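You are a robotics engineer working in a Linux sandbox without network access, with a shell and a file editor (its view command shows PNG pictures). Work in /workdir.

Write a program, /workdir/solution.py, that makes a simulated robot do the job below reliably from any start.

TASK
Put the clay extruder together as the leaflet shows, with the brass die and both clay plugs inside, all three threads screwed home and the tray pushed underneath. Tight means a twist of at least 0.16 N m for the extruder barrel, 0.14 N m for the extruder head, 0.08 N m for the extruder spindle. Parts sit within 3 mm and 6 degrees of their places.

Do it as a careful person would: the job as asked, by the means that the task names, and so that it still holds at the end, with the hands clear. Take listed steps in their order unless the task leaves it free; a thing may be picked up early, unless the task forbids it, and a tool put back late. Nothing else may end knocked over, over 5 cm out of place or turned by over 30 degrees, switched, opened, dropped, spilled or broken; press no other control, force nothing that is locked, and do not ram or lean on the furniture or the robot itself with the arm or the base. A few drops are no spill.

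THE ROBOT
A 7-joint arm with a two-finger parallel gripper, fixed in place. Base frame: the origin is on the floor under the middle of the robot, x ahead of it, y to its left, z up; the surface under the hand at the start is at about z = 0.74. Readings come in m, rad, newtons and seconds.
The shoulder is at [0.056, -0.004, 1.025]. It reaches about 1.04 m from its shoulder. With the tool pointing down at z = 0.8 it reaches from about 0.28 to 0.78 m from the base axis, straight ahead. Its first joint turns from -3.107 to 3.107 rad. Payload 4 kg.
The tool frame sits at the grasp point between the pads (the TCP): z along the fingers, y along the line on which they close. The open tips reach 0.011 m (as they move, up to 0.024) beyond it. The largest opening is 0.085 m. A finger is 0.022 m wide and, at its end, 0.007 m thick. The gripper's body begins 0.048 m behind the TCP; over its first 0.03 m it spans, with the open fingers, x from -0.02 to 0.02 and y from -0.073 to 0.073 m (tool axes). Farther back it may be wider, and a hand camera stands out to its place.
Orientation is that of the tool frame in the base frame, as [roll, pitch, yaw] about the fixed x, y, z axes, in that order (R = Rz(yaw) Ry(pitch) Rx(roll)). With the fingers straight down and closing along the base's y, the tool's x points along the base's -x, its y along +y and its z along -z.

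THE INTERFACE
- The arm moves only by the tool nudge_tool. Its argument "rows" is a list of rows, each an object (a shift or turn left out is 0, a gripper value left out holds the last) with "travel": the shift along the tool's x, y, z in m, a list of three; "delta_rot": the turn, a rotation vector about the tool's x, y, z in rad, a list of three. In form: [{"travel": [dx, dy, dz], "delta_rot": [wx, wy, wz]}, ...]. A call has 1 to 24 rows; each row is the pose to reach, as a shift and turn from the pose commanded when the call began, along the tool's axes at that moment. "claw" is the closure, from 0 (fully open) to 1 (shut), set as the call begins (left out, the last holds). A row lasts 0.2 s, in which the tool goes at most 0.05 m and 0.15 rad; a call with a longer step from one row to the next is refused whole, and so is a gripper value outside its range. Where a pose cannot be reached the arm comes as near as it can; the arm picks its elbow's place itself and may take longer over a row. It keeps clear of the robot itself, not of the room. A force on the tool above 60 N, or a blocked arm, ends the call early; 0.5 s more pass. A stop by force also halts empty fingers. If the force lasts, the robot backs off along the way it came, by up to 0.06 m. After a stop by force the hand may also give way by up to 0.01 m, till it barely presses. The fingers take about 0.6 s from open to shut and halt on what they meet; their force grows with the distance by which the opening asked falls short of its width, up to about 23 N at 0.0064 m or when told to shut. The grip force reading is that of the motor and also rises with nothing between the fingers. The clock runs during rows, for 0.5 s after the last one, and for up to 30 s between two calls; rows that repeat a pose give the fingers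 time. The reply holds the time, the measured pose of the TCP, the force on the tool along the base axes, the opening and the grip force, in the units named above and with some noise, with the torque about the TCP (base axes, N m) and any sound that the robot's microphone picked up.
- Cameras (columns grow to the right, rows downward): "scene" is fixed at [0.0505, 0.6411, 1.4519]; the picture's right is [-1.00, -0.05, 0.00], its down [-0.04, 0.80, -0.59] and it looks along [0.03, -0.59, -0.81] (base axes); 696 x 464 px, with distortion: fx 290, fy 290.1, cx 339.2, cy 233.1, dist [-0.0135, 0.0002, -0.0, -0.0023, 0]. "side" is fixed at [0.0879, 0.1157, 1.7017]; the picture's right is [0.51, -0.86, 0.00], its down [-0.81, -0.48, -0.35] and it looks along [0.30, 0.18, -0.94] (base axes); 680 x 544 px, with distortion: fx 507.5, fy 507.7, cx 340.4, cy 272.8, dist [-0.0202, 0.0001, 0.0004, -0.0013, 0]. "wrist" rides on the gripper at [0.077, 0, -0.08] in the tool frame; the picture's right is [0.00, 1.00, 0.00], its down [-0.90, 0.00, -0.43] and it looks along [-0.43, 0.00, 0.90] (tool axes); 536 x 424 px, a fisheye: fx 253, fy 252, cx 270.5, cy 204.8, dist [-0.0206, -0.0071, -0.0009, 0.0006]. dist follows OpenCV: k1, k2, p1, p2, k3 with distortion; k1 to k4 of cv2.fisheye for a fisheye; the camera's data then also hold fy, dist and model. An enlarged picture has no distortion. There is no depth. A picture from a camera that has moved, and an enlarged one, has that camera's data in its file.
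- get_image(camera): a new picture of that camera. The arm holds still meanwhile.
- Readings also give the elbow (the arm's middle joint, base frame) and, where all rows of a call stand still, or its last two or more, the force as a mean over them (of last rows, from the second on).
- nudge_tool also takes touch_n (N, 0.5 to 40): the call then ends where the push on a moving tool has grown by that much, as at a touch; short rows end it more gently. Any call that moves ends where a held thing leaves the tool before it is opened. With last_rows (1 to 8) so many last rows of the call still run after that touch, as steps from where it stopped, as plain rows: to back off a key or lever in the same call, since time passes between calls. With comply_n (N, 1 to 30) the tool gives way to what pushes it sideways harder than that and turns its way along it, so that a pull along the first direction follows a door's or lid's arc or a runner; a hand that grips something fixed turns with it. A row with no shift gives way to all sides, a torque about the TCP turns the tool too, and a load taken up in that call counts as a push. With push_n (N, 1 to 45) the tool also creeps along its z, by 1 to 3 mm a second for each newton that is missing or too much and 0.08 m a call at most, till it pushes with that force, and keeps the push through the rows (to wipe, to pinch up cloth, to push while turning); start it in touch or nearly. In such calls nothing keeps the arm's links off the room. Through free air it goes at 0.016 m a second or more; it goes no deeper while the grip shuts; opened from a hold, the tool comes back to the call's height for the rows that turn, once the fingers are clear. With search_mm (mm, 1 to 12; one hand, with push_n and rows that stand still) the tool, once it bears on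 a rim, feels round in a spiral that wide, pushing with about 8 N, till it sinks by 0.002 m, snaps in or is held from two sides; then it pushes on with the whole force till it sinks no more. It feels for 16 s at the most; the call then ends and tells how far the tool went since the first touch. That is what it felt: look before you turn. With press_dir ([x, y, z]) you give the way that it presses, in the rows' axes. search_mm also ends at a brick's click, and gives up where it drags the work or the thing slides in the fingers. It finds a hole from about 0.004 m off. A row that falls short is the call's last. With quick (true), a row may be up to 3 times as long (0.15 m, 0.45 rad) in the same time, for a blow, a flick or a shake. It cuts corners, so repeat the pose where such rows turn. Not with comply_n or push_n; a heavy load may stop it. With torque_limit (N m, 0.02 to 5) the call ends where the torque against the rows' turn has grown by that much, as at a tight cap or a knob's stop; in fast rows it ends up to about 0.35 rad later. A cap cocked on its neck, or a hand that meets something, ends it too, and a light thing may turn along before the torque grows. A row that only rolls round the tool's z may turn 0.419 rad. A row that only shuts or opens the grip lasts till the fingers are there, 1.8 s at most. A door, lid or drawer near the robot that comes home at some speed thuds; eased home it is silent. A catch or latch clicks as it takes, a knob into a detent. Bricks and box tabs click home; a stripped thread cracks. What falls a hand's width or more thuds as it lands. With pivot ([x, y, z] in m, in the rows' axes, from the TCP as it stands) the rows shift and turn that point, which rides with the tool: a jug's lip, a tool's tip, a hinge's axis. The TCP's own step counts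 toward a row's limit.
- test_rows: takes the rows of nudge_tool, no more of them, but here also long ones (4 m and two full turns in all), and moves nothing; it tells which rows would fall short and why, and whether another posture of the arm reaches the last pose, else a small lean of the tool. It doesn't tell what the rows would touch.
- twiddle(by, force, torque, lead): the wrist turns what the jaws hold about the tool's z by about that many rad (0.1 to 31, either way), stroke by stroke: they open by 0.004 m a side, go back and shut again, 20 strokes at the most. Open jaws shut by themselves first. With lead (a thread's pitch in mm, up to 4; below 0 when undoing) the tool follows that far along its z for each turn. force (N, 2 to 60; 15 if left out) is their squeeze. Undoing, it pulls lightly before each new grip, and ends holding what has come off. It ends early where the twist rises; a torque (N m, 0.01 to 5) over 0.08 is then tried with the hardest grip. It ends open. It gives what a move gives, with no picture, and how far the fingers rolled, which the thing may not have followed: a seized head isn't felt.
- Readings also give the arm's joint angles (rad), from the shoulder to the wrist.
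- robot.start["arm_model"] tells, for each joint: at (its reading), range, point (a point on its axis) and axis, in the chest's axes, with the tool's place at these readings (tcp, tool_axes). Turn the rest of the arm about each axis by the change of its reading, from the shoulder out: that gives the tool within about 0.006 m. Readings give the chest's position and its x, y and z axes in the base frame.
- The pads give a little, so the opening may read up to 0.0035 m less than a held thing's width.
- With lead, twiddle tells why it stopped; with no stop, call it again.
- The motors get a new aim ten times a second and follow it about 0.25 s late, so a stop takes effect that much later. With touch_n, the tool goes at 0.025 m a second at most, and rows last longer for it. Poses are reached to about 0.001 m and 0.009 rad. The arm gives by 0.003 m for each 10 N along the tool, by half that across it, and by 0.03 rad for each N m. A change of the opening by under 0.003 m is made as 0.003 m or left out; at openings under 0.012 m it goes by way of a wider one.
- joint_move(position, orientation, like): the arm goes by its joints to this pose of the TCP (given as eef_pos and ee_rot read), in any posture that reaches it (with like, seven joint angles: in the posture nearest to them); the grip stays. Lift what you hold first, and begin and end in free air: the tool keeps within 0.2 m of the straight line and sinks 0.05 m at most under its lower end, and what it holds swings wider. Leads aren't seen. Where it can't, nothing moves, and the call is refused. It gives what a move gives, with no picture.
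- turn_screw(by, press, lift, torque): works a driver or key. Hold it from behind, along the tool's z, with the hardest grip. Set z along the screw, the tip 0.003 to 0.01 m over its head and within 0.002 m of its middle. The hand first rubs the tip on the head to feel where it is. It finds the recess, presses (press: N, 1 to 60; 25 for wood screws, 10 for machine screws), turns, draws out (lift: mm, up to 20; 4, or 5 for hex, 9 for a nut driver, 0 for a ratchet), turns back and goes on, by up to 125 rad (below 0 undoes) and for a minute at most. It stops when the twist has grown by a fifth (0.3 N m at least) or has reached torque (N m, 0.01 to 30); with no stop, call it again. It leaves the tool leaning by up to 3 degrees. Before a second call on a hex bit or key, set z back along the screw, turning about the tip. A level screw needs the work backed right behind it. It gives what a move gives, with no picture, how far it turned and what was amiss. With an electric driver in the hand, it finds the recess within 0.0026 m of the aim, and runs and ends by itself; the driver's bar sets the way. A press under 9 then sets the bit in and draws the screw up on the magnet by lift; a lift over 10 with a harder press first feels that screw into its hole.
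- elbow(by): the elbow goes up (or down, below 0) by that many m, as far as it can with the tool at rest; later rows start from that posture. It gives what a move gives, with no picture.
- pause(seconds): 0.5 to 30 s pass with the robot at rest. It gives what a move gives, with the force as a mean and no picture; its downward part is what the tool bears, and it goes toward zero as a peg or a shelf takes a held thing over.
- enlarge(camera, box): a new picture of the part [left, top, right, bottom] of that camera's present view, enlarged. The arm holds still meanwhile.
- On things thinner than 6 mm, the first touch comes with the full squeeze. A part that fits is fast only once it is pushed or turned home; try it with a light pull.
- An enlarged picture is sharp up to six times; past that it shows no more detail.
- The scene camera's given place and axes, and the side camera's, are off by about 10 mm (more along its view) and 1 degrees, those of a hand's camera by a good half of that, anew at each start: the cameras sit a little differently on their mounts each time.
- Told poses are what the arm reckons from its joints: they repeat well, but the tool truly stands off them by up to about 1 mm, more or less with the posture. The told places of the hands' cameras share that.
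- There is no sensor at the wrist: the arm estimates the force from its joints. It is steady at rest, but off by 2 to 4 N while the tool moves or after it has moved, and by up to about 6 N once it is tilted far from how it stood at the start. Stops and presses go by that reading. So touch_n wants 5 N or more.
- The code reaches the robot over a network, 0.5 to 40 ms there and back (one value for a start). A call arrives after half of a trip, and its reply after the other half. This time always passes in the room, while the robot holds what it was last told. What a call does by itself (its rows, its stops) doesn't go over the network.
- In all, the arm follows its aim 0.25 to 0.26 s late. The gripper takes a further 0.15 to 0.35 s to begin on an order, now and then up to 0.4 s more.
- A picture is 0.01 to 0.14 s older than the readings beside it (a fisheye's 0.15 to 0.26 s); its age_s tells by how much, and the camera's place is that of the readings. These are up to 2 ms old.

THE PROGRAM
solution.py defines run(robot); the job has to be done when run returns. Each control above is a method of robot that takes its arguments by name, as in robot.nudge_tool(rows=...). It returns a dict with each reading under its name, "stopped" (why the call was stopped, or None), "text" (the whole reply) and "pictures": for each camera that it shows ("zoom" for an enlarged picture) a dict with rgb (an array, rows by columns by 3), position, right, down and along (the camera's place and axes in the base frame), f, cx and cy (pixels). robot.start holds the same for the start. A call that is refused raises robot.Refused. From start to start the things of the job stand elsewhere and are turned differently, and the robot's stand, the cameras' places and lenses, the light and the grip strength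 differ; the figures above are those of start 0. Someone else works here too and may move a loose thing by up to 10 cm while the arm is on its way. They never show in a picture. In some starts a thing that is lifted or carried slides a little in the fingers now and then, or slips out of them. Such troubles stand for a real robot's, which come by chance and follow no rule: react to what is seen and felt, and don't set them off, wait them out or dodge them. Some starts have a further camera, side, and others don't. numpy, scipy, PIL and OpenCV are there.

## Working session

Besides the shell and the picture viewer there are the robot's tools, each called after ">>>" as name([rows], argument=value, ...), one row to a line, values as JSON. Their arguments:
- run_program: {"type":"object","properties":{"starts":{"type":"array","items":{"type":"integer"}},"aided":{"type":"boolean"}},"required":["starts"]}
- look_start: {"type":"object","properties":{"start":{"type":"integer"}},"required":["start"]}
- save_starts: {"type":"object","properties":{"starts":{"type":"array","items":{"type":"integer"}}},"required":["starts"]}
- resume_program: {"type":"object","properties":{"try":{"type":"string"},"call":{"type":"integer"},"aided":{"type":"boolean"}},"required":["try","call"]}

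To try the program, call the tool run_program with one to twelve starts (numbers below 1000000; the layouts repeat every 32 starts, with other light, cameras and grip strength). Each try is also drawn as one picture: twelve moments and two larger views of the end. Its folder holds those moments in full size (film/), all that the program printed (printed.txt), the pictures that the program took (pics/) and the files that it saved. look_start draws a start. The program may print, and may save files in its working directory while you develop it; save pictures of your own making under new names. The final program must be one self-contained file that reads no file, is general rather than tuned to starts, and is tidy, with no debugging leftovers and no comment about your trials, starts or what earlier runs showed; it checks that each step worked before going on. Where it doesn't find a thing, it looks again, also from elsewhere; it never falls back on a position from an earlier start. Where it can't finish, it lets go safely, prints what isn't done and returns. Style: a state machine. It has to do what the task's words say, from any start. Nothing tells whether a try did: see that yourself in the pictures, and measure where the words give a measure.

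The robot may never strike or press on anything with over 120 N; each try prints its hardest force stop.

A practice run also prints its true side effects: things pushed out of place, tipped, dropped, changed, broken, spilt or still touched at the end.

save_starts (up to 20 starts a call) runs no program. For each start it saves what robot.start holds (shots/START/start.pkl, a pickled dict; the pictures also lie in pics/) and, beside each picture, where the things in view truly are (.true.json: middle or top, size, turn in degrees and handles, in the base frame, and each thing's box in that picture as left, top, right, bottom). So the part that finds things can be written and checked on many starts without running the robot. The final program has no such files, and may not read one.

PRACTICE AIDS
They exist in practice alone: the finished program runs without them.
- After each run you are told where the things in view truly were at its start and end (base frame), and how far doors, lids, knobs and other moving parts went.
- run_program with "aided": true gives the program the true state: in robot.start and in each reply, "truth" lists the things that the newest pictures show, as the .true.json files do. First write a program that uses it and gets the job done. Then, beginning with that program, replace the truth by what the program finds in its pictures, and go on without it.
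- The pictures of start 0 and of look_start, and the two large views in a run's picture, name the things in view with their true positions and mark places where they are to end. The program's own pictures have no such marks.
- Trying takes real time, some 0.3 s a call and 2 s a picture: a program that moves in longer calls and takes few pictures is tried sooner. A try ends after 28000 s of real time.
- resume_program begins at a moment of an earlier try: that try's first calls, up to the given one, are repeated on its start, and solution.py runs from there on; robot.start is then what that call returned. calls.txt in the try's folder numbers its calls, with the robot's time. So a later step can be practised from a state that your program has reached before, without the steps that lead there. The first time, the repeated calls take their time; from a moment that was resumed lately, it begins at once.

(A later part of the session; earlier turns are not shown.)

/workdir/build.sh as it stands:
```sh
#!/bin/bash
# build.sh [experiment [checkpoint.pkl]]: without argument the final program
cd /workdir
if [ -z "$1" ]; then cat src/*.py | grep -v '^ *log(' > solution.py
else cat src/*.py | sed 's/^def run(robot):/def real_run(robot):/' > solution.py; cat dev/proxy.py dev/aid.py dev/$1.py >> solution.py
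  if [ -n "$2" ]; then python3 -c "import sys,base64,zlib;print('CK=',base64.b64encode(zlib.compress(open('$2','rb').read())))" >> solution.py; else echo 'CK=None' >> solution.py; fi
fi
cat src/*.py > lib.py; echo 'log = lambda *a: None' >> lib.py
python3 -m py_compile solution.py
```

>>> resume_program(try="028_start405", call=276, aided=false)

```text
start 405: the program ran to its end; ended at 784 s after 36 calls; force stops 0; side effects: none; picture: runs/029_start405/film.png
truly, at the start (base frame, m): clay extruder stand middle [0.585, 0.491, 0.772], turned -48.0 degrees; brass twig die middle [0.283, 0.484, 0.75], turned -40.0 degrees; grey clay plug middle [0.412, 0.453, 0.751], turned 82.0 degrees; grey clay plug middle [0.345, 0.64, 0.763], turned 136.0 degrees; extruder piston middle [0.432, 0.34, 0.752], turned 96.0 degrees; yellow catch tray middle [0.8, 0.242, 0.762], turned -49.0 degrees; extruder barrel middle [0.691, 0.186, 0.777], turned -62.0 degrees; extruder head middle [0.622, 0.279, 0.765], turned 57.0 degrees; extruder spindle middle [0.685, 0.314, 0.785], turned -49.0 degrees; extruder ware board middle [0.73, 0.261, 0.761], turned -49.0 degrees; red star die middle [0.344, 0.516, 0.759], turned -44.0 degrees
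truly, at the end (base frame, m): clay extruder stand middle [0.567, 0.469, 0.772], turned -48.0 degrees; brass twig die middle [0.566, 0.469, 0.807], turned -44.0 degrees; grey clay plug middle [0.567, 0.469, 0.825], turned 122.0 degrees; grey clay plug middle [0.566, 0.468, 0.848], turned 98.0 degrees; extruder piston middle [0.567, 0.468, 0.872], turned -146.0 degrees; yellow catch tray middle [0.55, 0.455, 0.761], turned -48.0 degrees; extruder barrel middle [0.567, 0.469, 0.838], turned -80.0 degrees; extruder head middle [0.567, 0.469, 0.885], turned 111.0 degrees; extruder spindle middle [0.567, 0.469, 0.918], turned -31.0 degrees; red star die middle [0.344, 0.516, 0.759], turned -44.0 degrees
stand [0.5476 0.4489 0.74  ]
RETURN_STAND [0.5476 0.4489 0.74  ]
FETCH [0.566 0.47  0.74 ]
SLIDE_TRAY [0.566 0.47  0.74 ]
SEAT_TRAY [0.566 0.47  0.74 ]
CHECK_TRAY [0.566 0.47  0.74 ]
FINISH [0.566  0.4707 0.74  ]
DONE [0.566  0.4707 0.74  ]
```

```bash
cd /workdir && head -30 runs/029_start405/log.txt | cut -c1-190
diff <(cat src_028/*.py) <(cat src/*.py) | grep -c '^[<>]'
```

```text
== FETCH
== RETURN_STAND
#1 722.2/775 nudge 2 {'claw': 0.297} [413.3 323.1 992.3] F [1.8, 0.4, 3.5] M [-0.11, 0.45, 0.03] w60.5 g0 q [ 0.6   0.16 -0.15  2.02  0.07  0.44 -0.06] mean force: [1.85, 0.36, 3.58]
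#2 727.1/778 nudge 20  [493.9 465.6 856.5] F [1.6, 1.7, 3.9] M [0.24, 0.69, -0.39] w60.5 g0 q [ 1.61  1.24  0.58  1.34  0.92  1.04 -2.32] 
#3 728.5/779 elbow 0 {'by': 0.3} [494.  465.9 857.4] F [1.1, 1.3, 2.6] M [0.12, 0.58, -0.21] w60.5 g0 q [ 1.43  1.18  0.24  1.33  1.2   1.24 -2.44] out of reach, approached as far as the arm
#4 731.5/781 nudge 12 {'touch_n': 7.0} [540.2 451.6 842.7] F [1.2, 2.3, 3.0] M [0.15, 0.63, -0.18] w60.5 g0 q [ 1.37  1.21  0.27  1.33  1.25  1.16 -2.46] 
#5 733.3/783 nudge 2 {'claw': 1.0} [539.7 451.  843.2] F [-0.7, -0.1, 3.5] M [0.21, 0.47, -0.32] w43.2 g30 q [ 1.37  1.2   0.27  1.33  1.25  1.16 -2.45] mean force: [-0.1, 0.68, 3.37]
#6 735.6/788 nudge 9  [558.1 471.8 843. ] F [-6.5, -8.1, 5.3] M [0.34, 0.36, -0.46] w43.2 g30 q [ 1.34  1.25  0.26  1.2   1.23  1.18 -2.36] 
miss 4.39032302745415 0.009562668561412732
#7 737.3/790 nudge 2 {'claw': 0.297} [558.1 471.8 843. ] F [1.6, 0.7, 2.5] M [0.16, 0.5, -0.33] w60.5 g0 q [ 1.34  1.25  0.26  1.2   1.23  1.18 -2.37] mean force: [1.56, 0.54, 2.5]
miss 4.390323027453943 0.009974977863452689
#8 738.4/790 nudge 3  [534.4 479.3 848.2] F [1.6, 2.2, 2.7] M [0.19, 0.49, -0.46] w60.5 g0 q [ 1.37  1.23  0.26  1.21  1.21  1.21 -2.37] 
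#9 739.4/791 nudge 2  [502.9 489.7 858.2] F [3.0, 3.1, 3.5] M [0.25, 0.72, -0.61] w60.5 g0 q [ 1.42  1.21  0.24  1.22  1.18  1.26 -2.36] 
#10 744.5/794 nudge 22  [510.7 414.7 994. ] F [0.8, 2.0, 1.4] M [-0.11, 0.27, -0.01] w60.5 g0 q [ 0.58  0.83 -0.46  0.82  0.33  1.55 -0.15] 
#11 745.6/795 elbow 0 {'by': 0.3} [510.7 414.8 993.8] F [1.0, 1.2, 2.3] M [-0.1, 0.28, 0.03] w60.5 g0 q [ 0.63  0.81 -0.3   0.82  0.21  1.53 -0.09] out of reach, approached as far as the arm
#12 pic 0 RETURN_STAND {'camera': 'wrist', 'box': [177, 3, 360, 186]}
refind stand 0.62 73 [ 0.0709  0.2661 -1.1362]
== FETCH
#13 747.4/797 nudge 2 {'claw': 0.852} [510.7 414.8 994. ] F [1.0, 1.3, 2.4] M [-0.1, 0.27, 0.03] w12.9 g0 q [ 0.63  0.81 -0.3   0.82  0.21  1.53 -0.09] mean force: [0.97, 1.26, 2.39]
#14 750.9/799 nudge 15  [720.  249.2 836.6] F [-0.3, 2.5, 1.3] M [-0.02, 0.24, -0.12] w12.9 g0 q [ 0.8   1.13  0.39  0.93  0.41  1.07 -1.68] 
#15 pic 1 FETCH {'camera': 'wrist', 'box': [95, 103, 307, 316]}
take tray lean 40 0.8 [-0.6084  1.2258 -0.0496] tilt 0.8 1.5
#16 752.0/800 nudge 2  [733.1 237.5 814.4] F [-0.4, 3.4, 1.6] M [-0.15, 0.16, -0.17] w12.9 g0 q [ 0.77  1.18  0.4   0.88  0.41  1.07 -1.67] 
#17 754.3/802 nudge 9 {'touch_n': 7.0} [749.9 217.7 783.6] F [0.5, 2.8, 0.8] M [-0.17, 0.28, -0.21] w12.9 g0 q [ 0.73  1.24  0.4   0.87  0.4   1.02 -1.66] 
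#18 755.6/803 nudge 2 {'claw': 1.0} [749.9 217.7 783.7] F [0.7, 2.7, 1.1] M [-0.14, 0.27, -0.23] w3.1 g25 q [ 0.73  1.24  0.4   0.87  0.4   1.02 -1.67] mean force: [0.7, 2.7, 1.02]
#19 757.1/805 nudge 5  [749.7 217.2 824.7] F [1.0, 2.2, -0.5] M [-0.09, 0.2, -0.3] w2.7 g25 q [ 0.73  1.18  0.4   0.87  0.4   1.07 -1.62] 
#20 pic 2 FETCH {'camera': 'wrist', 'box': [32, 125, 314, 406]}
hold tray 0.87 123 0.88 127 [-0.6  0.3  1.3  0.6 -1.1  0.5] [-0.8  0.3  1.7  1.  -1.6  0.9]
== SLIDE_TRAY
share 0.7987012987012987
57
```

View /workdir/runs/029_start405/film.png

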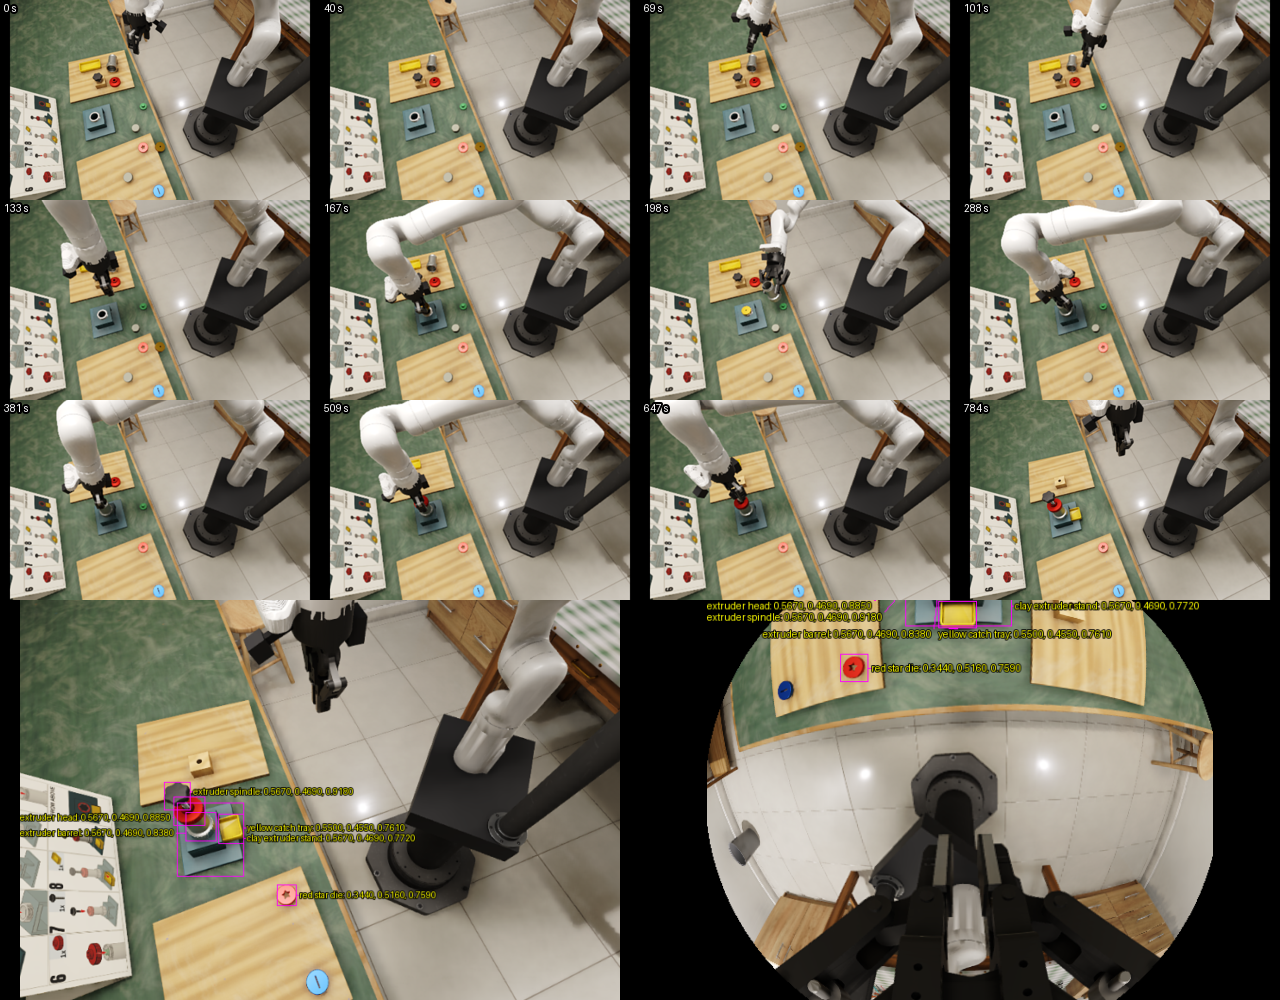

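```bash
cd /workdir && ./build.sh && wc -l solution.py && echo "long lines:" && awk 'length>110{print NR": "length}' solution.py; echo "leftovers:"; grep -nE "log\(|truth|pickle|open\(|imwrite|np\.load|np\.save|start [0-9]|trial|debug|TODO|run [0-9]" solution.py; echo "prints:"; grep -n "print(" solution.py; python3 -m pyflakes solution.py 2>&1 | head; echo "comments:"; grep -n "#" solution.py | grep -v -- "-----" | cut -c1-150
```

```text
2078 solution.py
long lines:
leftovers:
934:    logs = np.log(view.smooth + 8)
prints:
1758:                print(f"{state.value}: {trouble}")
1764:        print("Not done: " + ", ".join(step.name for step in self.steps) if self.steps
python3.13: No module named pyflakes
comments:
458:        self.load = []      # (shape, pose in the tool's frame) of what the hand holds
475:    BLUR = np.array([1.5, 0, 1.5]) * MM     # how far the hand may seem to reach into the picture
557:    support: float = 0.0    # the share of the shape's visible edges that the picture shows
558:    merit: float = -1e3     # grows with the length of the edges shown, falls with that of the others
644:    height: float       # of the point on the part's axis that lies between the pads
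645:    inset: float        # how far the fingertips pass that point
646:    leans: tuple        # of the tool from the part's axis; 0 is from the top
647:    offset: float = 0   # of the pads, away from the table, so that their corners clear it
655:    rests: tuple = (0,)         # tilts in which it may be found
656:    period: int = 0             # the turn about its axis after which it looks the same; 0 if round
658:    set_downs: tuple = (0,)     # tilts at which it may be let go on the table, the best first
659:    least_merit: float = 13     # of a fit that is believed
727:        self.stand = None           # the stand's pose
728:        self.stack = []             # (kind, height) of the parts that are in place
732:        self.table = None           # the outline of the table's top
919:# Tints (log red/green, log blue/green, brightness), from glare to shade.
1092:    hold: Pose          # the part in the tool's frame
1126:    VERGE = 0.055       # the strip along the table's edge that a load is kept off
1320:    MOST_AZIMUTH = 80 * DEG     # of a wide view, so that the elbow stays off the mast
1685:    entry: float            # where it meets the stack
1686:    engaged: float          # below which it may be let go
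1687:    rest: float             # where it stops by itself
1688:    seat: float             # where it belongs
1689:    torque: float = 0       # N m that screw it home, with a margin
1690:    purchase: float = 0     # how far over its foot the fingertips stay for that
1705:TRAY_OUT = -103             # mm along the tunnel, of the tray's middle: before the mouth,
1706:TRAY_HOME = -23             # and against the back wall
1730:    MOST_SETBACKS = 10      # in one step
1731:    MOST_STATES = 60        # in one step
1732:    GRACE = 1.3             # mm by which a part that is in may seem to stand too high
1733:    STROKES = 6.9           # rad that a part is turned before the hand is centred anew
1734:    LEEWAY = 0.04           # m that the stand may be left from where it stood
1735:    STROKE_START = 1.2      # the last joint's angle that leaves room for full strokes
1743:        self.offered = False        # whether the step's part may be on the stand already
1744:        self.foot = 0.0             # its height there, in mm
1745:        self.tight = False          # whether it has been screwed till the twist rose
1746:        self.seen = None            # the stand's pose as it appears from the hand's present place
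1747:        self.drawn = np.zeros(3)    # how far the stand has been drawn from where it stood
1927:            if np.linalg.norm(drift) > 4 * MM:      # the hand has followed the loose stand
```

>>> run_program(starts=[407,408,409,410,411,412,413,414,415,416,437,469], aided=false)

```text
start 407: the program ran to its end; ended at 1014 s after 452 calls; force stops 0; side effects: none; picture: runs/030_start407/film.png
truly, at the start (base frame, m): clay extruder stand middle [0.562, 0.3, 0.772], turned -33.0 degrees; brass twig die middle [0.444, 0.171, 0.747], turned 78.0 degrees; grey clay plug middle [0.514, 0.438, 0.751], turned -96.0 degrees; grey clay plug middle [0.289, 0.466, 0.763], turned 134.0 degrees; extruder piston middle [0.353, 0.518, 0.764], turned 146.0 degrees; yellow catch tray middle [0.758, 0.058, 0.762], turned -46.0 degrees; extruder barrel middle [0.648, -0.001, 0.777], turned -145.0 degrees; extruder head middle [0.793, -0.041, 0.76], turned 107.0 degrees; extruder spindle middle [0.639, 0.124, 0.785], turned -46.0 degrees; extruder ware board middle [0.687, 0.074, 0.761], turned -46.0 degrees
truly, at the end (base frame, m): clay extruder stand middle [0.562, 0.3, 0.772], turned -33.0 degrees; brass twig die middle [0.563, 0.3, 0.807], turned 135.0 degrees; grey clay plug middle [0.563, 0.299, 0.825], turned -138.0 degrees; grey clay plug middle [0.564, 0.3, 0.848], turned 114.0 degrees; extruder piston middle [0.563, 0.3, 0.872], turned 114.0 degrees; yellow catch tray middle [0.55, 0.281, 0.761], turned -33.0 degrees; extruder barrel middle [0.562, 0.3, 0.838], turned -78.0 degrees; extruder head middle [0.562, 0.3, 0.885], turned -107.0 degrees; extruder spindle middle [0.562, 0.3, 0.918], turned 75.0 degrees; red star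 die middle [0.283, 0.342, 0.759], turned -46.0 degrees; extruder ware board middle [0.687, 0.074, 0.761], turned -46.0 degrees
fetch: the fingers did not close on the die as they should
fetch: lifting the die was stopped: stopped in row 5: the held thing left the tool; the commanded pose is now the measured one
fetch: lifting the tray was stopped: stopped in row 5: the held thing left the tool; the commanded pose is now the measured one
slide_tray: the arm was stopped on its way: stopped in row 6: the held thing left the tool; the commanded pose is now the measured one
The extruder is assembled.

start 408: the program ran to its end; ended at 914 s after 381 calls; force stops 0; side effects: none; picture: runs/030_start408/film.png
truly, at the start (base frame, m): clay extruder stand middle [0.466, 0.529, 0.772], turned -42.0 degrees; brass twig die middle [0.188, 0.494, 0.755], turned 136.0 degrees; grey clay plug middle [0.296, 0.73, 0.763], turned -103.0 degrees; grey clay plug middle [0.241, 0.656, 0.763], turned 132.0 degrees; extruder piston middle [0.298, 0.432, 0.752], turned -163.0 degrees; yellow catch tray middle [0.705, 0.271, 0.762], turned -51.0 degrees; extruder barrel middle [0.356, 0.351, 0.766], turned 102.0 degrees; extruder head middle [0.719, 0.163, 0.76], turned 111.0 degrees; extruder spindle middle [0.591, 0.346, 0.785], turned -51.0 degrees; extruder ware board middle [0.636, 0.292, 0.761], turned -51.0 degrees
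truly, at the end (base frame, m): clay extruder stand middle [0.465, 0.529, 0.772], turned -42.0 degrees; brass twig die middle [0.466, 0.529, 0.807], turned 33.0 degrees; grey clay plug middle [0.465, 0.529, 0.848], turned -143.0 degrees; grey clay plug middle [0.464, 0.529, 0.825], turned 78.0 degrees; extruder piston middle [0.465, 0.528, 0.872], turned 55.0 degrees; yellow catch tray middle [0.451, 0.512, 0.761], turned 137.0 degrees; extruder barrel middle [0.465, 0.529, 0.838], turned -75.0 degrees; extruder head middle [0.465, 0.529, 0.885], turned -107.0 degrees; extruder spindle middle [0.465, 0.529, 0.918], turned -28.0 degrees; red star die middle [0.231, 0.533, 0.759], turned -48.0 degrees
fetch: the fingers did not close on the die as they should
The extruder is assembled.

start 409: the program ran to its end; ended at 669 s after 260 calls; force stops 0; side effects: none; picture: runs/030_start409/film.png
truly, at the start (base frame, m): clay extruder stand middle [0.545, 0.369, 0.772], turned -34.0 degrees; brass twig die middle [0.189, 0.43, 0.747], turned -60.0 degrees; grey clay plug middle [0.422, 0.497, 0.763], turned -25.0 degrees; grey clay plug middle [0.322, 0.524, 0.763], turned 130.0 degrees; extruder piston middle [0.478, 0.547, 0.764], turned 110.0 degrees; yellow catch tray middle [0.755, 0.124, 0.762], turned -47.0 degrees; extruder barrel middle [0.505, 0.125, 0.777], turned -72.0 degrees; extruder head middle [0.7, 0.226, 0.765], turned -29.0 degrees; extruder spindle middle [0.637, 0.191, 0.785], turned -47.0 degrees; blue ribbon die middle [0.198, 0.531, 0.759], turned -50.0 degrees; red star die middle [0.308, 0.401, 0.759], turned -50.0 degrees; die ware board middle [0.337, 0.537, 0.746], turned -50.0 degrees
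truly, at the end (base frame, m): clay extruder stand middle [0.545, 0.369, 0.772], turned -34.0 degrees; brass twig die middle [0.546, 0.37, 0.807], turned -65.0 degrees; grey clay plug middle [0.544, 0.369, 0.848], turned -35.0 degrees; grey clay plug middle [0.546, 0.368, 0.825], turned 104.0 degrees; extruder piston middle [0.546, 0.37, 0.872], turned 88.0 degrees; yellow catch tray middle [0.533, 0.351, 0.761], turned -34.0 degrees; extruder barrel middle [0.545, 0.369, 0.838], turned -79.0 degrees; extruder head middle [0.545, 0.369, 0.885], turned 71.0 degrees; extruder spindle middle [0.545, 0.369, 0.918], turned 28.0 degrees; red star die middle [0.308, 0.401, 0.759], turned -50.0 degrees
The extruder is assembled.

start 410: the program ran to its end; ended at 683 s after 266 calls; force stops 0; side effects: none; picture: runs/030_start410/film.png
truly, at the start (base frame, m): clay extruder stand middle [0.464, 0.426, 0.772], turned -30.0 degrees; brass twig die middle [0.308, 0.671, 0.759], turned 147.0 degrees; grey clay plug middle [0.336, 0.349, 0.751], turned 19.0 degrees; grey clay plug middle [0.237, 0.612, 0.763], turned 125.0 degrees; extruder piston middle [0.432, 0.631, 0.764], turned -10.0 degrees; yellow catch tray middle [0.693, 0.195, 0.762], turned -46.0 degrees; extruder barrel middle [0.409, 0.347, 0.766], turned -98.0 degrees; extruder head middle [0.566, 0.07, 0.765], turned -166.0 degrees; extruder spindle middle [0.574, 0.261, 0.785], turned -46.0 degrees; extruder ware board middle [0.623, 0.211, 0.761], turned -46.0 degrees
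truly, at the end (base frame, m): clay extruder stand middle [0.464, 0.426, 0.772], turned -30.0 degrees; brass twig die middle [0.465, 0.426, 0.807], turned 118.0 degrees; grey clay plug middle [0.465, 0.425, 0.848], turned 8.0 degrees; grey clay plug middle [0.464, 0.427, 0.825], turned 102.0 degrees; extruder piston middle [0.464, 0.426, 0.872], turned -29.0 degrees; yellow catch tray middle [0.454, 0.407, 0.761], turned 150.0 degrees; extruder barrel middle [0.464, 0.426, 0.838], turned -21.0 degrees; extruder head middle [0.464, 0.426, 0.885], turned -2.0 degrees; extruder spindle middle [0.464, 0.426, 0.918], turned 32.0 degrees; red star die middle [0.211, 0.491, 0.759], turned -55.0 degrees; extruder ware board middle [0.623, 0.211, 0.761], turned -46.0 degrees
The extruder is assembled.

start 411: the program ran to its end; ended at 771 s after 317 calls; force stops 0; side effects: none; picture: runs/030_start411/film.png
truly, at the start (base frame, m): clay extruder stand middle [0.454, 0.348, 0.772], turned -70.0 degrees; brass twig die middle [0.205, 0.291, 0.75], turned -68.0 degrees; grey clay plug middle [0.139, 0.516, 0.763], turned 133.0 degrees; grey clay plug middle [0.201, 0.5, 0.763], turned 136.0 degrees; extruder piston middle [0.053, 0.421, 0.752], turned -75.0 degrees; yellow catch tray middle [0.668, 0.103, 0.762], turned -45.0 degrees; extruder barrel middle [0.414, 0.142, 0.772], turned 157.0 degrees; extruder head middle [0.542, 0.042, 0.765], turned -122.0 degrees; extruder spindle middle [0.548, 0.166, 0.785], turned -45.0 degrees; blue ribbon die middle [0.078, 0.493, 0.759], turned -44.0 degrees; red star die middle [0.201, 0.376, 0.759], turned -44.0 degrees; die ware board middle [0.215, 0.515, 0.746], turned -44.0 degrees
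truly, at the end (base frame, m): clay extruder stand middle [0.454, 0.348, 0.772], turned -71.0 degrees; brass twig die middle [0.454, 0.349, 0.807], turned -164.0 degrees; grey clay plug middle [0.455, 0.347, 0.848], turned 121.0 degrees; grey clay plug middle [0.453, 0.348, 0.825], turned 174.0 degrees; extruder piston middle [0.454, 0.348, 0.872], turned -161.0 degrees; yellow catch tray middle [0.433, 0.341, 0.761], turned -71.0 degrees; extruder barrel middle [0.454, 0.348, 0.838], turned -55.0 degrees; extruder head middle [0.454, 0.348, 0.885], turned -81.0 degrees; extruder spindle middle [0.454, 0.348, 0.918], turned 20.0 degrees; red star die middle [0.201, 0.376, 0.759], turned -44.0 degrees; die ware board middle [0.215, 0.515, 0.746], turned -44.0 degrees
fetch: the fingers did not close on the head as they should
The extruder is assembled.

start 412: the program ran to its end; ended at 714 s after 282 calls; force stops 0; side effects: none; picture: runs/030_start412/film.png
truly, at the start (base frame, m): clay extruder stand middle [0.509, 0.363, 0.772], turned -47.0 degrees; brass twig die middle [0.364, 0.196, 0.747], turned -92.0 degrees; grey clay plug middle [0.354, 0.337, 0.751], turned -99.0 degrees; grey clay plug middle [0.265, 0.52, 0.763], turned 130.0 degrees; extruder piston middle [0.397, 0.586, 0.764], turned 148.0 degrees; yellow catch tray middle [0.731, 0.088, 0.762], turned -47.0 degrees; extruder barrel middle [0.453, 0.204, 0.766], turned 58.0 degrees; extruder head middle [0.574, 0.226, 0.761], turned 45.0 degrees; extruder spindle middle [0.612, 0.155, 0.785], turned -47.0 degrees; extruder ware board middle [0.66, 0.104, 0.761], turned -47.0 degrees
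truly, at the end (base frame, m): clay extruder stand middle [0.509, 0.363, 0.772], turned -47.0 degrees; brass twig die middle [0.509, 0.364, 0.807], turned -79.0 degrees; grey clay plug middle [0.51, 0.363, 0.848], turned -102.0 degrees; grey clay plug middle [0.509, 0.364, 0.825], turned 104.0 degrees; extruder piston middle [0.508, 0.364, 0.872], turned 132.0 degrees; yellow catch tray middle [0.492, 0.349, 0.761], turned 133.0 degrees; extruder barrel middle [0.509, 0.363, 0.838], turned -55.0 degrees; extruder head middle [0.509, 0.363, 0.885], turned -156.0 degrees; extruder spindle middle [0.509, 0.363, 0.918], turned 28.0 degrees; red star die middle [0.251, 0.397, 0.759], turned -50.0 degrees
The extruder is assembled.

start 413: the program ran to its end; ended at 708 s after 272 calls; force stops 0; side effects: none; picture: runs/030_start413/film.png
truly, at the start (base frame, m): clay extruder stand middle [0.513, 0.372, 0.772], turned -45.0 degrees; brass twig die middle [0.318, 0.33, 0.747], turned 174.0 degrees; grey clay plug middle [0.441, 0.624, 0.763], turned -29.0 degrees; grey clay plug middle [0.302, 0.554, 0.763], turned 140.0 degrees; extruder piston middle [0.244, 0.566, 0.764], turned -53.0 degrees; yellow catch tray middle [0.76, 0.14, 0.762], turned -49.0 degrees; extruder barrel middle [0.702, 0.461, 0.765], turned -98.0 degrees; extruder head middle [0.655, -0.033, 0.762], turned -171.0 degrees; extruder spindle middle [0.644, 0.212, 0.785], turned -49.0 degrees; red star die middle [0.31, 0.431, 0.759], turned -40.0 degrees; die ware board middle [0.315, 0.57, 0.746], turned -40.0 degrees; blue ribbon die middle [0.179, 0.54, 0.759], turned -40.0 degrees; extruder ware board middle [0.69, 0.159, 0.761], turned -49.0 degrees
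truly, at the end (base frame, m): clay extruder stand middle [0.513, 0.372, 0.772], turned -45.0 degrees; brass twig die middle [0.512, 0.372, 0.807], turned 173.0 degrees; grey clay plug middle [0.513, 0.372, 0.848], turned -47.0 degrees; grey clay plug middle [0.513, 0.372, 0.825], turned 167.0 degrees; extruder piston middle [0.513, 0.372, 0.872], turned -65.0 degrees; yellow catch tray middle [0.497, 0.356, 0.761], turned 135.0 degrees; extruder barrel middle [0.513, 0.372, 0.838], turned 25.0 degrees; extruder head middle [0.513, 0.372, 0.885], turned 36.0 degrees; extruder spindle middle [0.513, 0.372, 0.918], turned 14.0 degrees; red star die middle [0.31, 0.431, 0.759], turned -40.0 degrees
The extruder is assembled.

start 414: the program ran to its end; ended at 912 s after 412 calls; force stops 0; side effects: none; picture: runs/030_start414/film.png
truly, at the start (base frame, m): clay extruder stand middle [0.492, 0.484, 0.772], turned -48.0 degrees; brass twig die middle [0.169, 0.548, 0.759], turned -45.0 degrees; grey clay plug middle [0.33, 0.344, 0.751], turned 56.0 degrees; grey clay plug middle [0.251, 0.647, 0.763], turned 132.0 degrees; extruder piston middle [0.323, 0.516, 0.759], turned 166.0 degrees; yellow catch tray middle [0.725, 0.235, 0.762], turned -49.0 degrees; extruder barrel middle [0.526, 0.209, 0.777], turned -70.0 degrees; extruder head middle [0.631, 0.422, 0.763], turned 46.0 degrees; extruder spindle middle [0.609, 0.306, 0.785], turned -49.0 degrees; extruder ware board middle [0.655, 0.254, 0.761], turned -49.0 degrees
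truly, at the end (base frame, m): clay extruder stand middle [0.492, 0.484, 0.772], turned -48.0 degrees; brass twig die middle [0.492, 0.484, 0.807], turned -124.0 degrees; grey clay plug middle [0.492, 0.484, 0.848], turned 71.0 degrees; grey clay plug middle [0.491, 0.485, 0.825], turned 106.0 degrees; extruder piston middle [0.492, 0.485, 0.872], turned -95.0 degrees; yellow catch tray middle [0.475, 0.47, 0.761], turned -48.0 degrees; extruder barrel middle [0.492, 0.484, 0.838], turned 148.0 degrees; extruder head middle [0.492, 0.484, 0.885], turned 31.0 degrees; extruder spindle middle [0.492, 0.484, 0.918], turned -32.0 degrees; red star die middle [0.242, 0.524, 0.759], turned -48.0 degrees
fetch: the tray is no longer where it was
The extruder is assembled.

start 415: the program ran to its end; ended at 772 s after 298 calls; force stops 0; side effects: none; picture: runs/030_start415/film.png
truly, at the start (base frame, m): clay extruder stand middle [0.498, 0.471, 0.772], turned -33.0 degrees; brass twig die middle [0.411, 0.682, 0.759], turned 23.0 degrees; grey clay plug middle [0.417, 0.592, 0.751], turned -92.0 degrees; grey clay plug middle [0.268, 0.654, 0.763], turned 139.0 degrees; extruder piston middle [0.27, 0.454, 0.76], turned -43.0 degrees; yellow catch tray middle [0.732, 0.241, 0.762], turned -42.0 degrees; extruder barrel middle [0.689, 0.132, 0.777], turned -56.0 degrees; extruder head middle [0.626, 0.07, 0.765], turned 72.0 degrees; extruder spindle middle [0.608, 0.298, 0.785], turned -42.0 degrees
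truly, at the end (base frame, m): clay extruder stand middle [0.498, 0.471, 0.772], turned -33.0 degrees; brass twig die middle [0.498, 0.471, 0.807], turned 6.0 degrees; grey clay plug middle [0.498, 0.47, 0.848], turned -60.0 degrees; grey clay plug middle [0.498, 0.471, 0.825], turned 99.0 degrees; extruder piston middle [0.497, 0.471, 0.872], turned 100.0 degrees; yellow catch tray middle [0.485, 0.453, 0.761], turned -33.0 degrees; extruder barrel middle [0.498, 0.471, 0.838], turned -77.0 degrees; extruder head middle [0.498, 0.471, 0.885], turned 96.0 degrees; extruder spindle middle [0.498, 0.471, 0.918], turned -3.0 degrees; red star die middle [0.273, 0.53, 0.759], turned -41.0 degrees
The extruder is assembled.

start 416: the program ran to its end; ended at 801 s after 319 calls; force stops 0; side effects: none; picture: runs/030_start416/film.png
truly, at the start (base frame, m): clay extruder stand middle [0.429, 0.398, 0.772], turned -47.0 degrees; brass twig die middle [0.156, 0.526, 0.759], turned 173.0 degrees; grey clay plug middle [0.172, 0.364, 0.751], turned 15.0 degrees; grey clay plug middle [0.188, 0.578, 0.763], turned 137.0 degrees; extruder piston middle [0.336, 0.469, 0.752], turned 149.0 degrees; yellow catch tray middle [0.647, 0.168, 0.762], turned -48.0 degrees; extruder barrel middle [0.311, 0.24, 0.766], turned 157.0 degrees; extruder head middle [0.533, 0.095, 0.765], turned -53.0 degrees; extruder spindle middle [0.53, 0.237, 0.785], turned -48.0 degrees; blue ribbon die middle [0.064, 0.571, 0.759], turned -43.0 degrees; red star die middle [0.188, 0.454, 0.759], turned -43.0 degrees; die ware board middle [0.202, 0.593, 0.746], turned -43.0 degrees
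truly, at the end (base frame, m): clay extruder stand middle [0.429, 0.399, 0.772], turned -47.0 degrees; brass twig die middle [0.429, 0.398, 0.807], turned 143.0 degrees; grey clay plug middle [0.43, 0.399, 0.848], turned -11.0 degrees; grey clay plug middle [0.429, 0.399, 0.825], turned 96.0 degrees; extruder piston middle [0.429, 0.399, 0.872], turned 67.0 degrees; yellow catch tray middle [0.412, 0.382, 0.761], turned 133.0 degrees; extruder barrel middle [0.429, 0.399, 0.838], turned -69.0 degrees; extruder head middle [0.429, 0.399, 0.885], turned -27.0 degrees; extruder spindle middle [0.429, 0.399, 0.918], turned 28.0 degrees; red star die middle [0.188, 0.454, 0.759], turned -43.0 degrees; extruder ware board middle [0.577, 0.185, 0.761], turned -48.0 degrees
fetch: lifting the die was stopped: stopped in row 5: the held thing left the tool; the commanded pose is now the measured one
The extruder is assembled.

start 437: the program ran to its end; ended at 849 s after 348 calls; force stops 0; side effects: none; picture: runs/030_start437/film.png
truly, at the start (base frame, m): clay extruder stand middle [0.585, 0.491, 0.772], turned -48.0 degrees; brass twig die middle [0.283, 0.484, 0.75], turned -40.0 degrees; grey clay plug middle [0.412, 0.453, 0.751], turned 82.0 degrees; grey clay plug middle [0.345, 0.64, 0.763], turned 136.0 degrees; extruder piston middle [0.432, 0.34, 0.752], turned 96.0 degrees; yellow catch tray middle [0.8, 0.242, 0.762], turned -49.0 degrees; extruder barrel middle [0.691, 0.186, 0.777], turned -62.0 degrees; extruder head middle [0.622, 0.279, 0.765], turned 57.0 degrees; extruder spindle middle [0.685, 0.314, 0.785], turned -49.0 degrees; red star die middle [0.344, 0.516, 0.759], turned -44.0 degrees; blue ribbon die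 middle [0.221, 0.634, 0.759], turned -44.0 degrees; die ware board middle [0.359, 0.654, 0.746], turned -44.0 degrees
truly, at the end (base frame, m): clay extruder stand middle [0.564, 0.47, 0.772], turned -51.0 degrees; brass twig die middle [0.564, 0.471, 0.807], turned -46.0 degrees; grey clay plug middle [0.563, 0.471, 0.825], turned 106.0 degrees; grey clay plug middle [0.563, 0.469, 0.848], turned 92.0 degrees; extruder piston middle [0.563, 0.47, 0.872], turned -1.0 degrees; yellow catch tray middle [0.545, 0.456, 0.761], turned -50.0 degrees; extruder barrel middle [0.564, 0.47, 0.838], turned -79.0 degrees; extruder head middle [0.564, 0.47, 0.885], turned 110.0 degrees; extruder spindle middle [0.564, 0.47, 0.918], turned -35.0 degrees; red star die middle [0.344, 0.516, 0.759], turned -44.0 degrees
fetch: the fingers did not close on the piston as they should
The extruder is assembled.

start 469: the program ran to its end; ended at 759 s after 304 calls; force stops 0; side effects: none; picture: runs/030_start469/film.png
truly, at the start (base frame, m): clay extruder stand middle [0.585, 0.491, 0.772], turned -48.0 degrees; brass twig die middle [0.282, 0.484, 0.75], turned -40.0 degrees; grey clay plug middle [0.412, 0.453, 0.751], turned 82.0 degrees; grey clay plug middle [0.345, 0.64, 0.763], turned 136.0 degrees; extruder piston middle [0.432, 0.34, 0.752], turned 96.0 degrees; yellow catch tray middle [0.8, 0.242, 0.762], turned -49.0 degrees; extruder barrel middle [0.691, 0.186, 0.777], turned -62.0 degrees; extruder head middle [0.622, 0.279, 0.765], turned 57.0 degrees; extruder spindle middle [0.685, 0.314, 0.785], turned -49.0 degrees; red star die middle [0.344, 0.516, 0.759], turned -44.0 degrees; blue ribbon die middle [0.221, 0.634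, 0.759], turned -44.0 degrees; die ware board middle [0.359, 0.654, 0.746], turned -44.0 degrees
truly, at the end (base frame, m): clay extruder stand middle [0.577, 0.461, 0.772], turned -52.0 degrees; brass twig die middle [0.576, 0.461, 0.807], turned -50.0 degrees; grey clay plug middle [0.576, 0.461, 0.825], turned 105.0 degrees; grey clay plug middle [0.577, 0.46, 0.848], turned 91.0 degrees; extruder piston middle [0.577, 0.46, 0.872], turned 84.0 degrees; yellow catch tray middle [0.559, 0.447, 0.761], turned -52.0 degrees; extruder barrel middle [0.577, 0.461, 0.838], turned -81.0 degrees; extruder head middle [0.577, 0.461, 0.885], turned 124.0 degrees; extruder spindle middle [0.577, 0.461, 0.918], turned -21.0 degrees; red star die middle [0.344, 0.516, 0.759], turned -44.0 degrees
The extruder is assembled.
```

```bash
cd /workdir && cp solution.py solution_030.py && cp -r src src_030 && ls runs/030_start407 && head -5 runs/030_start407/calls.txt && grep -c twiddle runs/030_start4*/calls.txt | tr '\n' ' ' && python3 - <<'EOF'
import numpy as np
# end truth as reported by run 030: stand x,y,yaw ; tray x,y,yaw ; worst stack part x,y
E={407:(.562,.300,-33,.550,.281,-33,.564,.300),408:(.465,.529,-42,.451,.512,137,.464,.529),409:(.545,.369,-34,.533,.351,-34,.546,.370),
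410:(.464,.426,-30,.454,.407,150,.465,.425),411:(.454,.348,-71,.433,.341,-71,.455,.347),412:(.509,.363,-47,.492,.349,133,.508,.364),
413:(.513,.372,-45,.497,.356,135,.512,.372),414:(.492,.484,-48,.475,.470,-48,.491,.485),415:(.498,.471,-33,.485,.453,-33,.497,.471),
416:(.429,.399,-47,.412,.382,133,.430,.399),437:(.564,.470,-51,.545,.456,-50,.563,.471),469:(.577,.461,-52,.559,.447,-52,.576,.461)}
print()
for s,(x,y,a,tx,ty,ta,px,py) in E.items():
    r=np.radians(a); d=np.array([tx-x,ty-y])*1e3
    loc=np.array([d@[np.cos(r),np.sin(r)],d@[-np.sin(r),np.cos(r)]])
    print(s,'tray miss mm',np.round(np.linalg.norm(loc-[0,-22.5]),1),'yaw',(ta-a+90)%180-90,'worst stack part mm',round(np.hypot(px-x,py-y)*1e3,1))
EOF
```

```text
calls.txt
film
film.png
pics
printed.txt
solution.py
1 0.0 s get_image
2 1.0 s nudge_tool
3 6.3 s nudge_tool
4 7.2 s nudge_tool
5 8.4 s elbow
runs/030_start407/calls.txt:10 runs/030_start408/calls.txt:10 runs/030_start409/calls.txt:10 runs/030_start410/calls.txt:10 runs/030_start411/calls.txt:10 runs/030_start412/calls.txt:10 runs/030_start413/calls.txt:10 runs/030_start414/calls.txt:10 runs/030_start415/calls.txt:10 runs/030_start416/calls.txt:10 runs/030_start437/calls.txt:10 runs/030_start469/calls.txt:10 
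407 tray miss mm 0.3 yaw 0 worst stack part mm 2.0
408 tray miss mm 1.1 yaw -1 worst stack part mm 1.0
409 tray miss mm 0.9 yaw 0 worst stack part mm 1.4
410 tray miss mm 1.3 yaw 0 worst stack part mm 1.4
411 tray miss mm 0.4 yaw 0 worst stack part mm 1.4
412 tray miss mm 1.5 yaw 0 worst stack part mm 1.4
413 tray miss mm 0.1 yaw 0 worst stack part mm 1.0
414 tray miss mm 1.1 yaw 0 worst stack part mm 1.4
415 tray miss mm 1.1 yaw 0 worst stack part mm 1.0
416 tray miss mm 1.7 yaw 0 worst stack part mm 1.0
437 tray miss mm 1.5 yaw 1 worst stack part mm 1.4
469 tray miss mm 0.3 yaw 0 worst stack part mm 1.0
```

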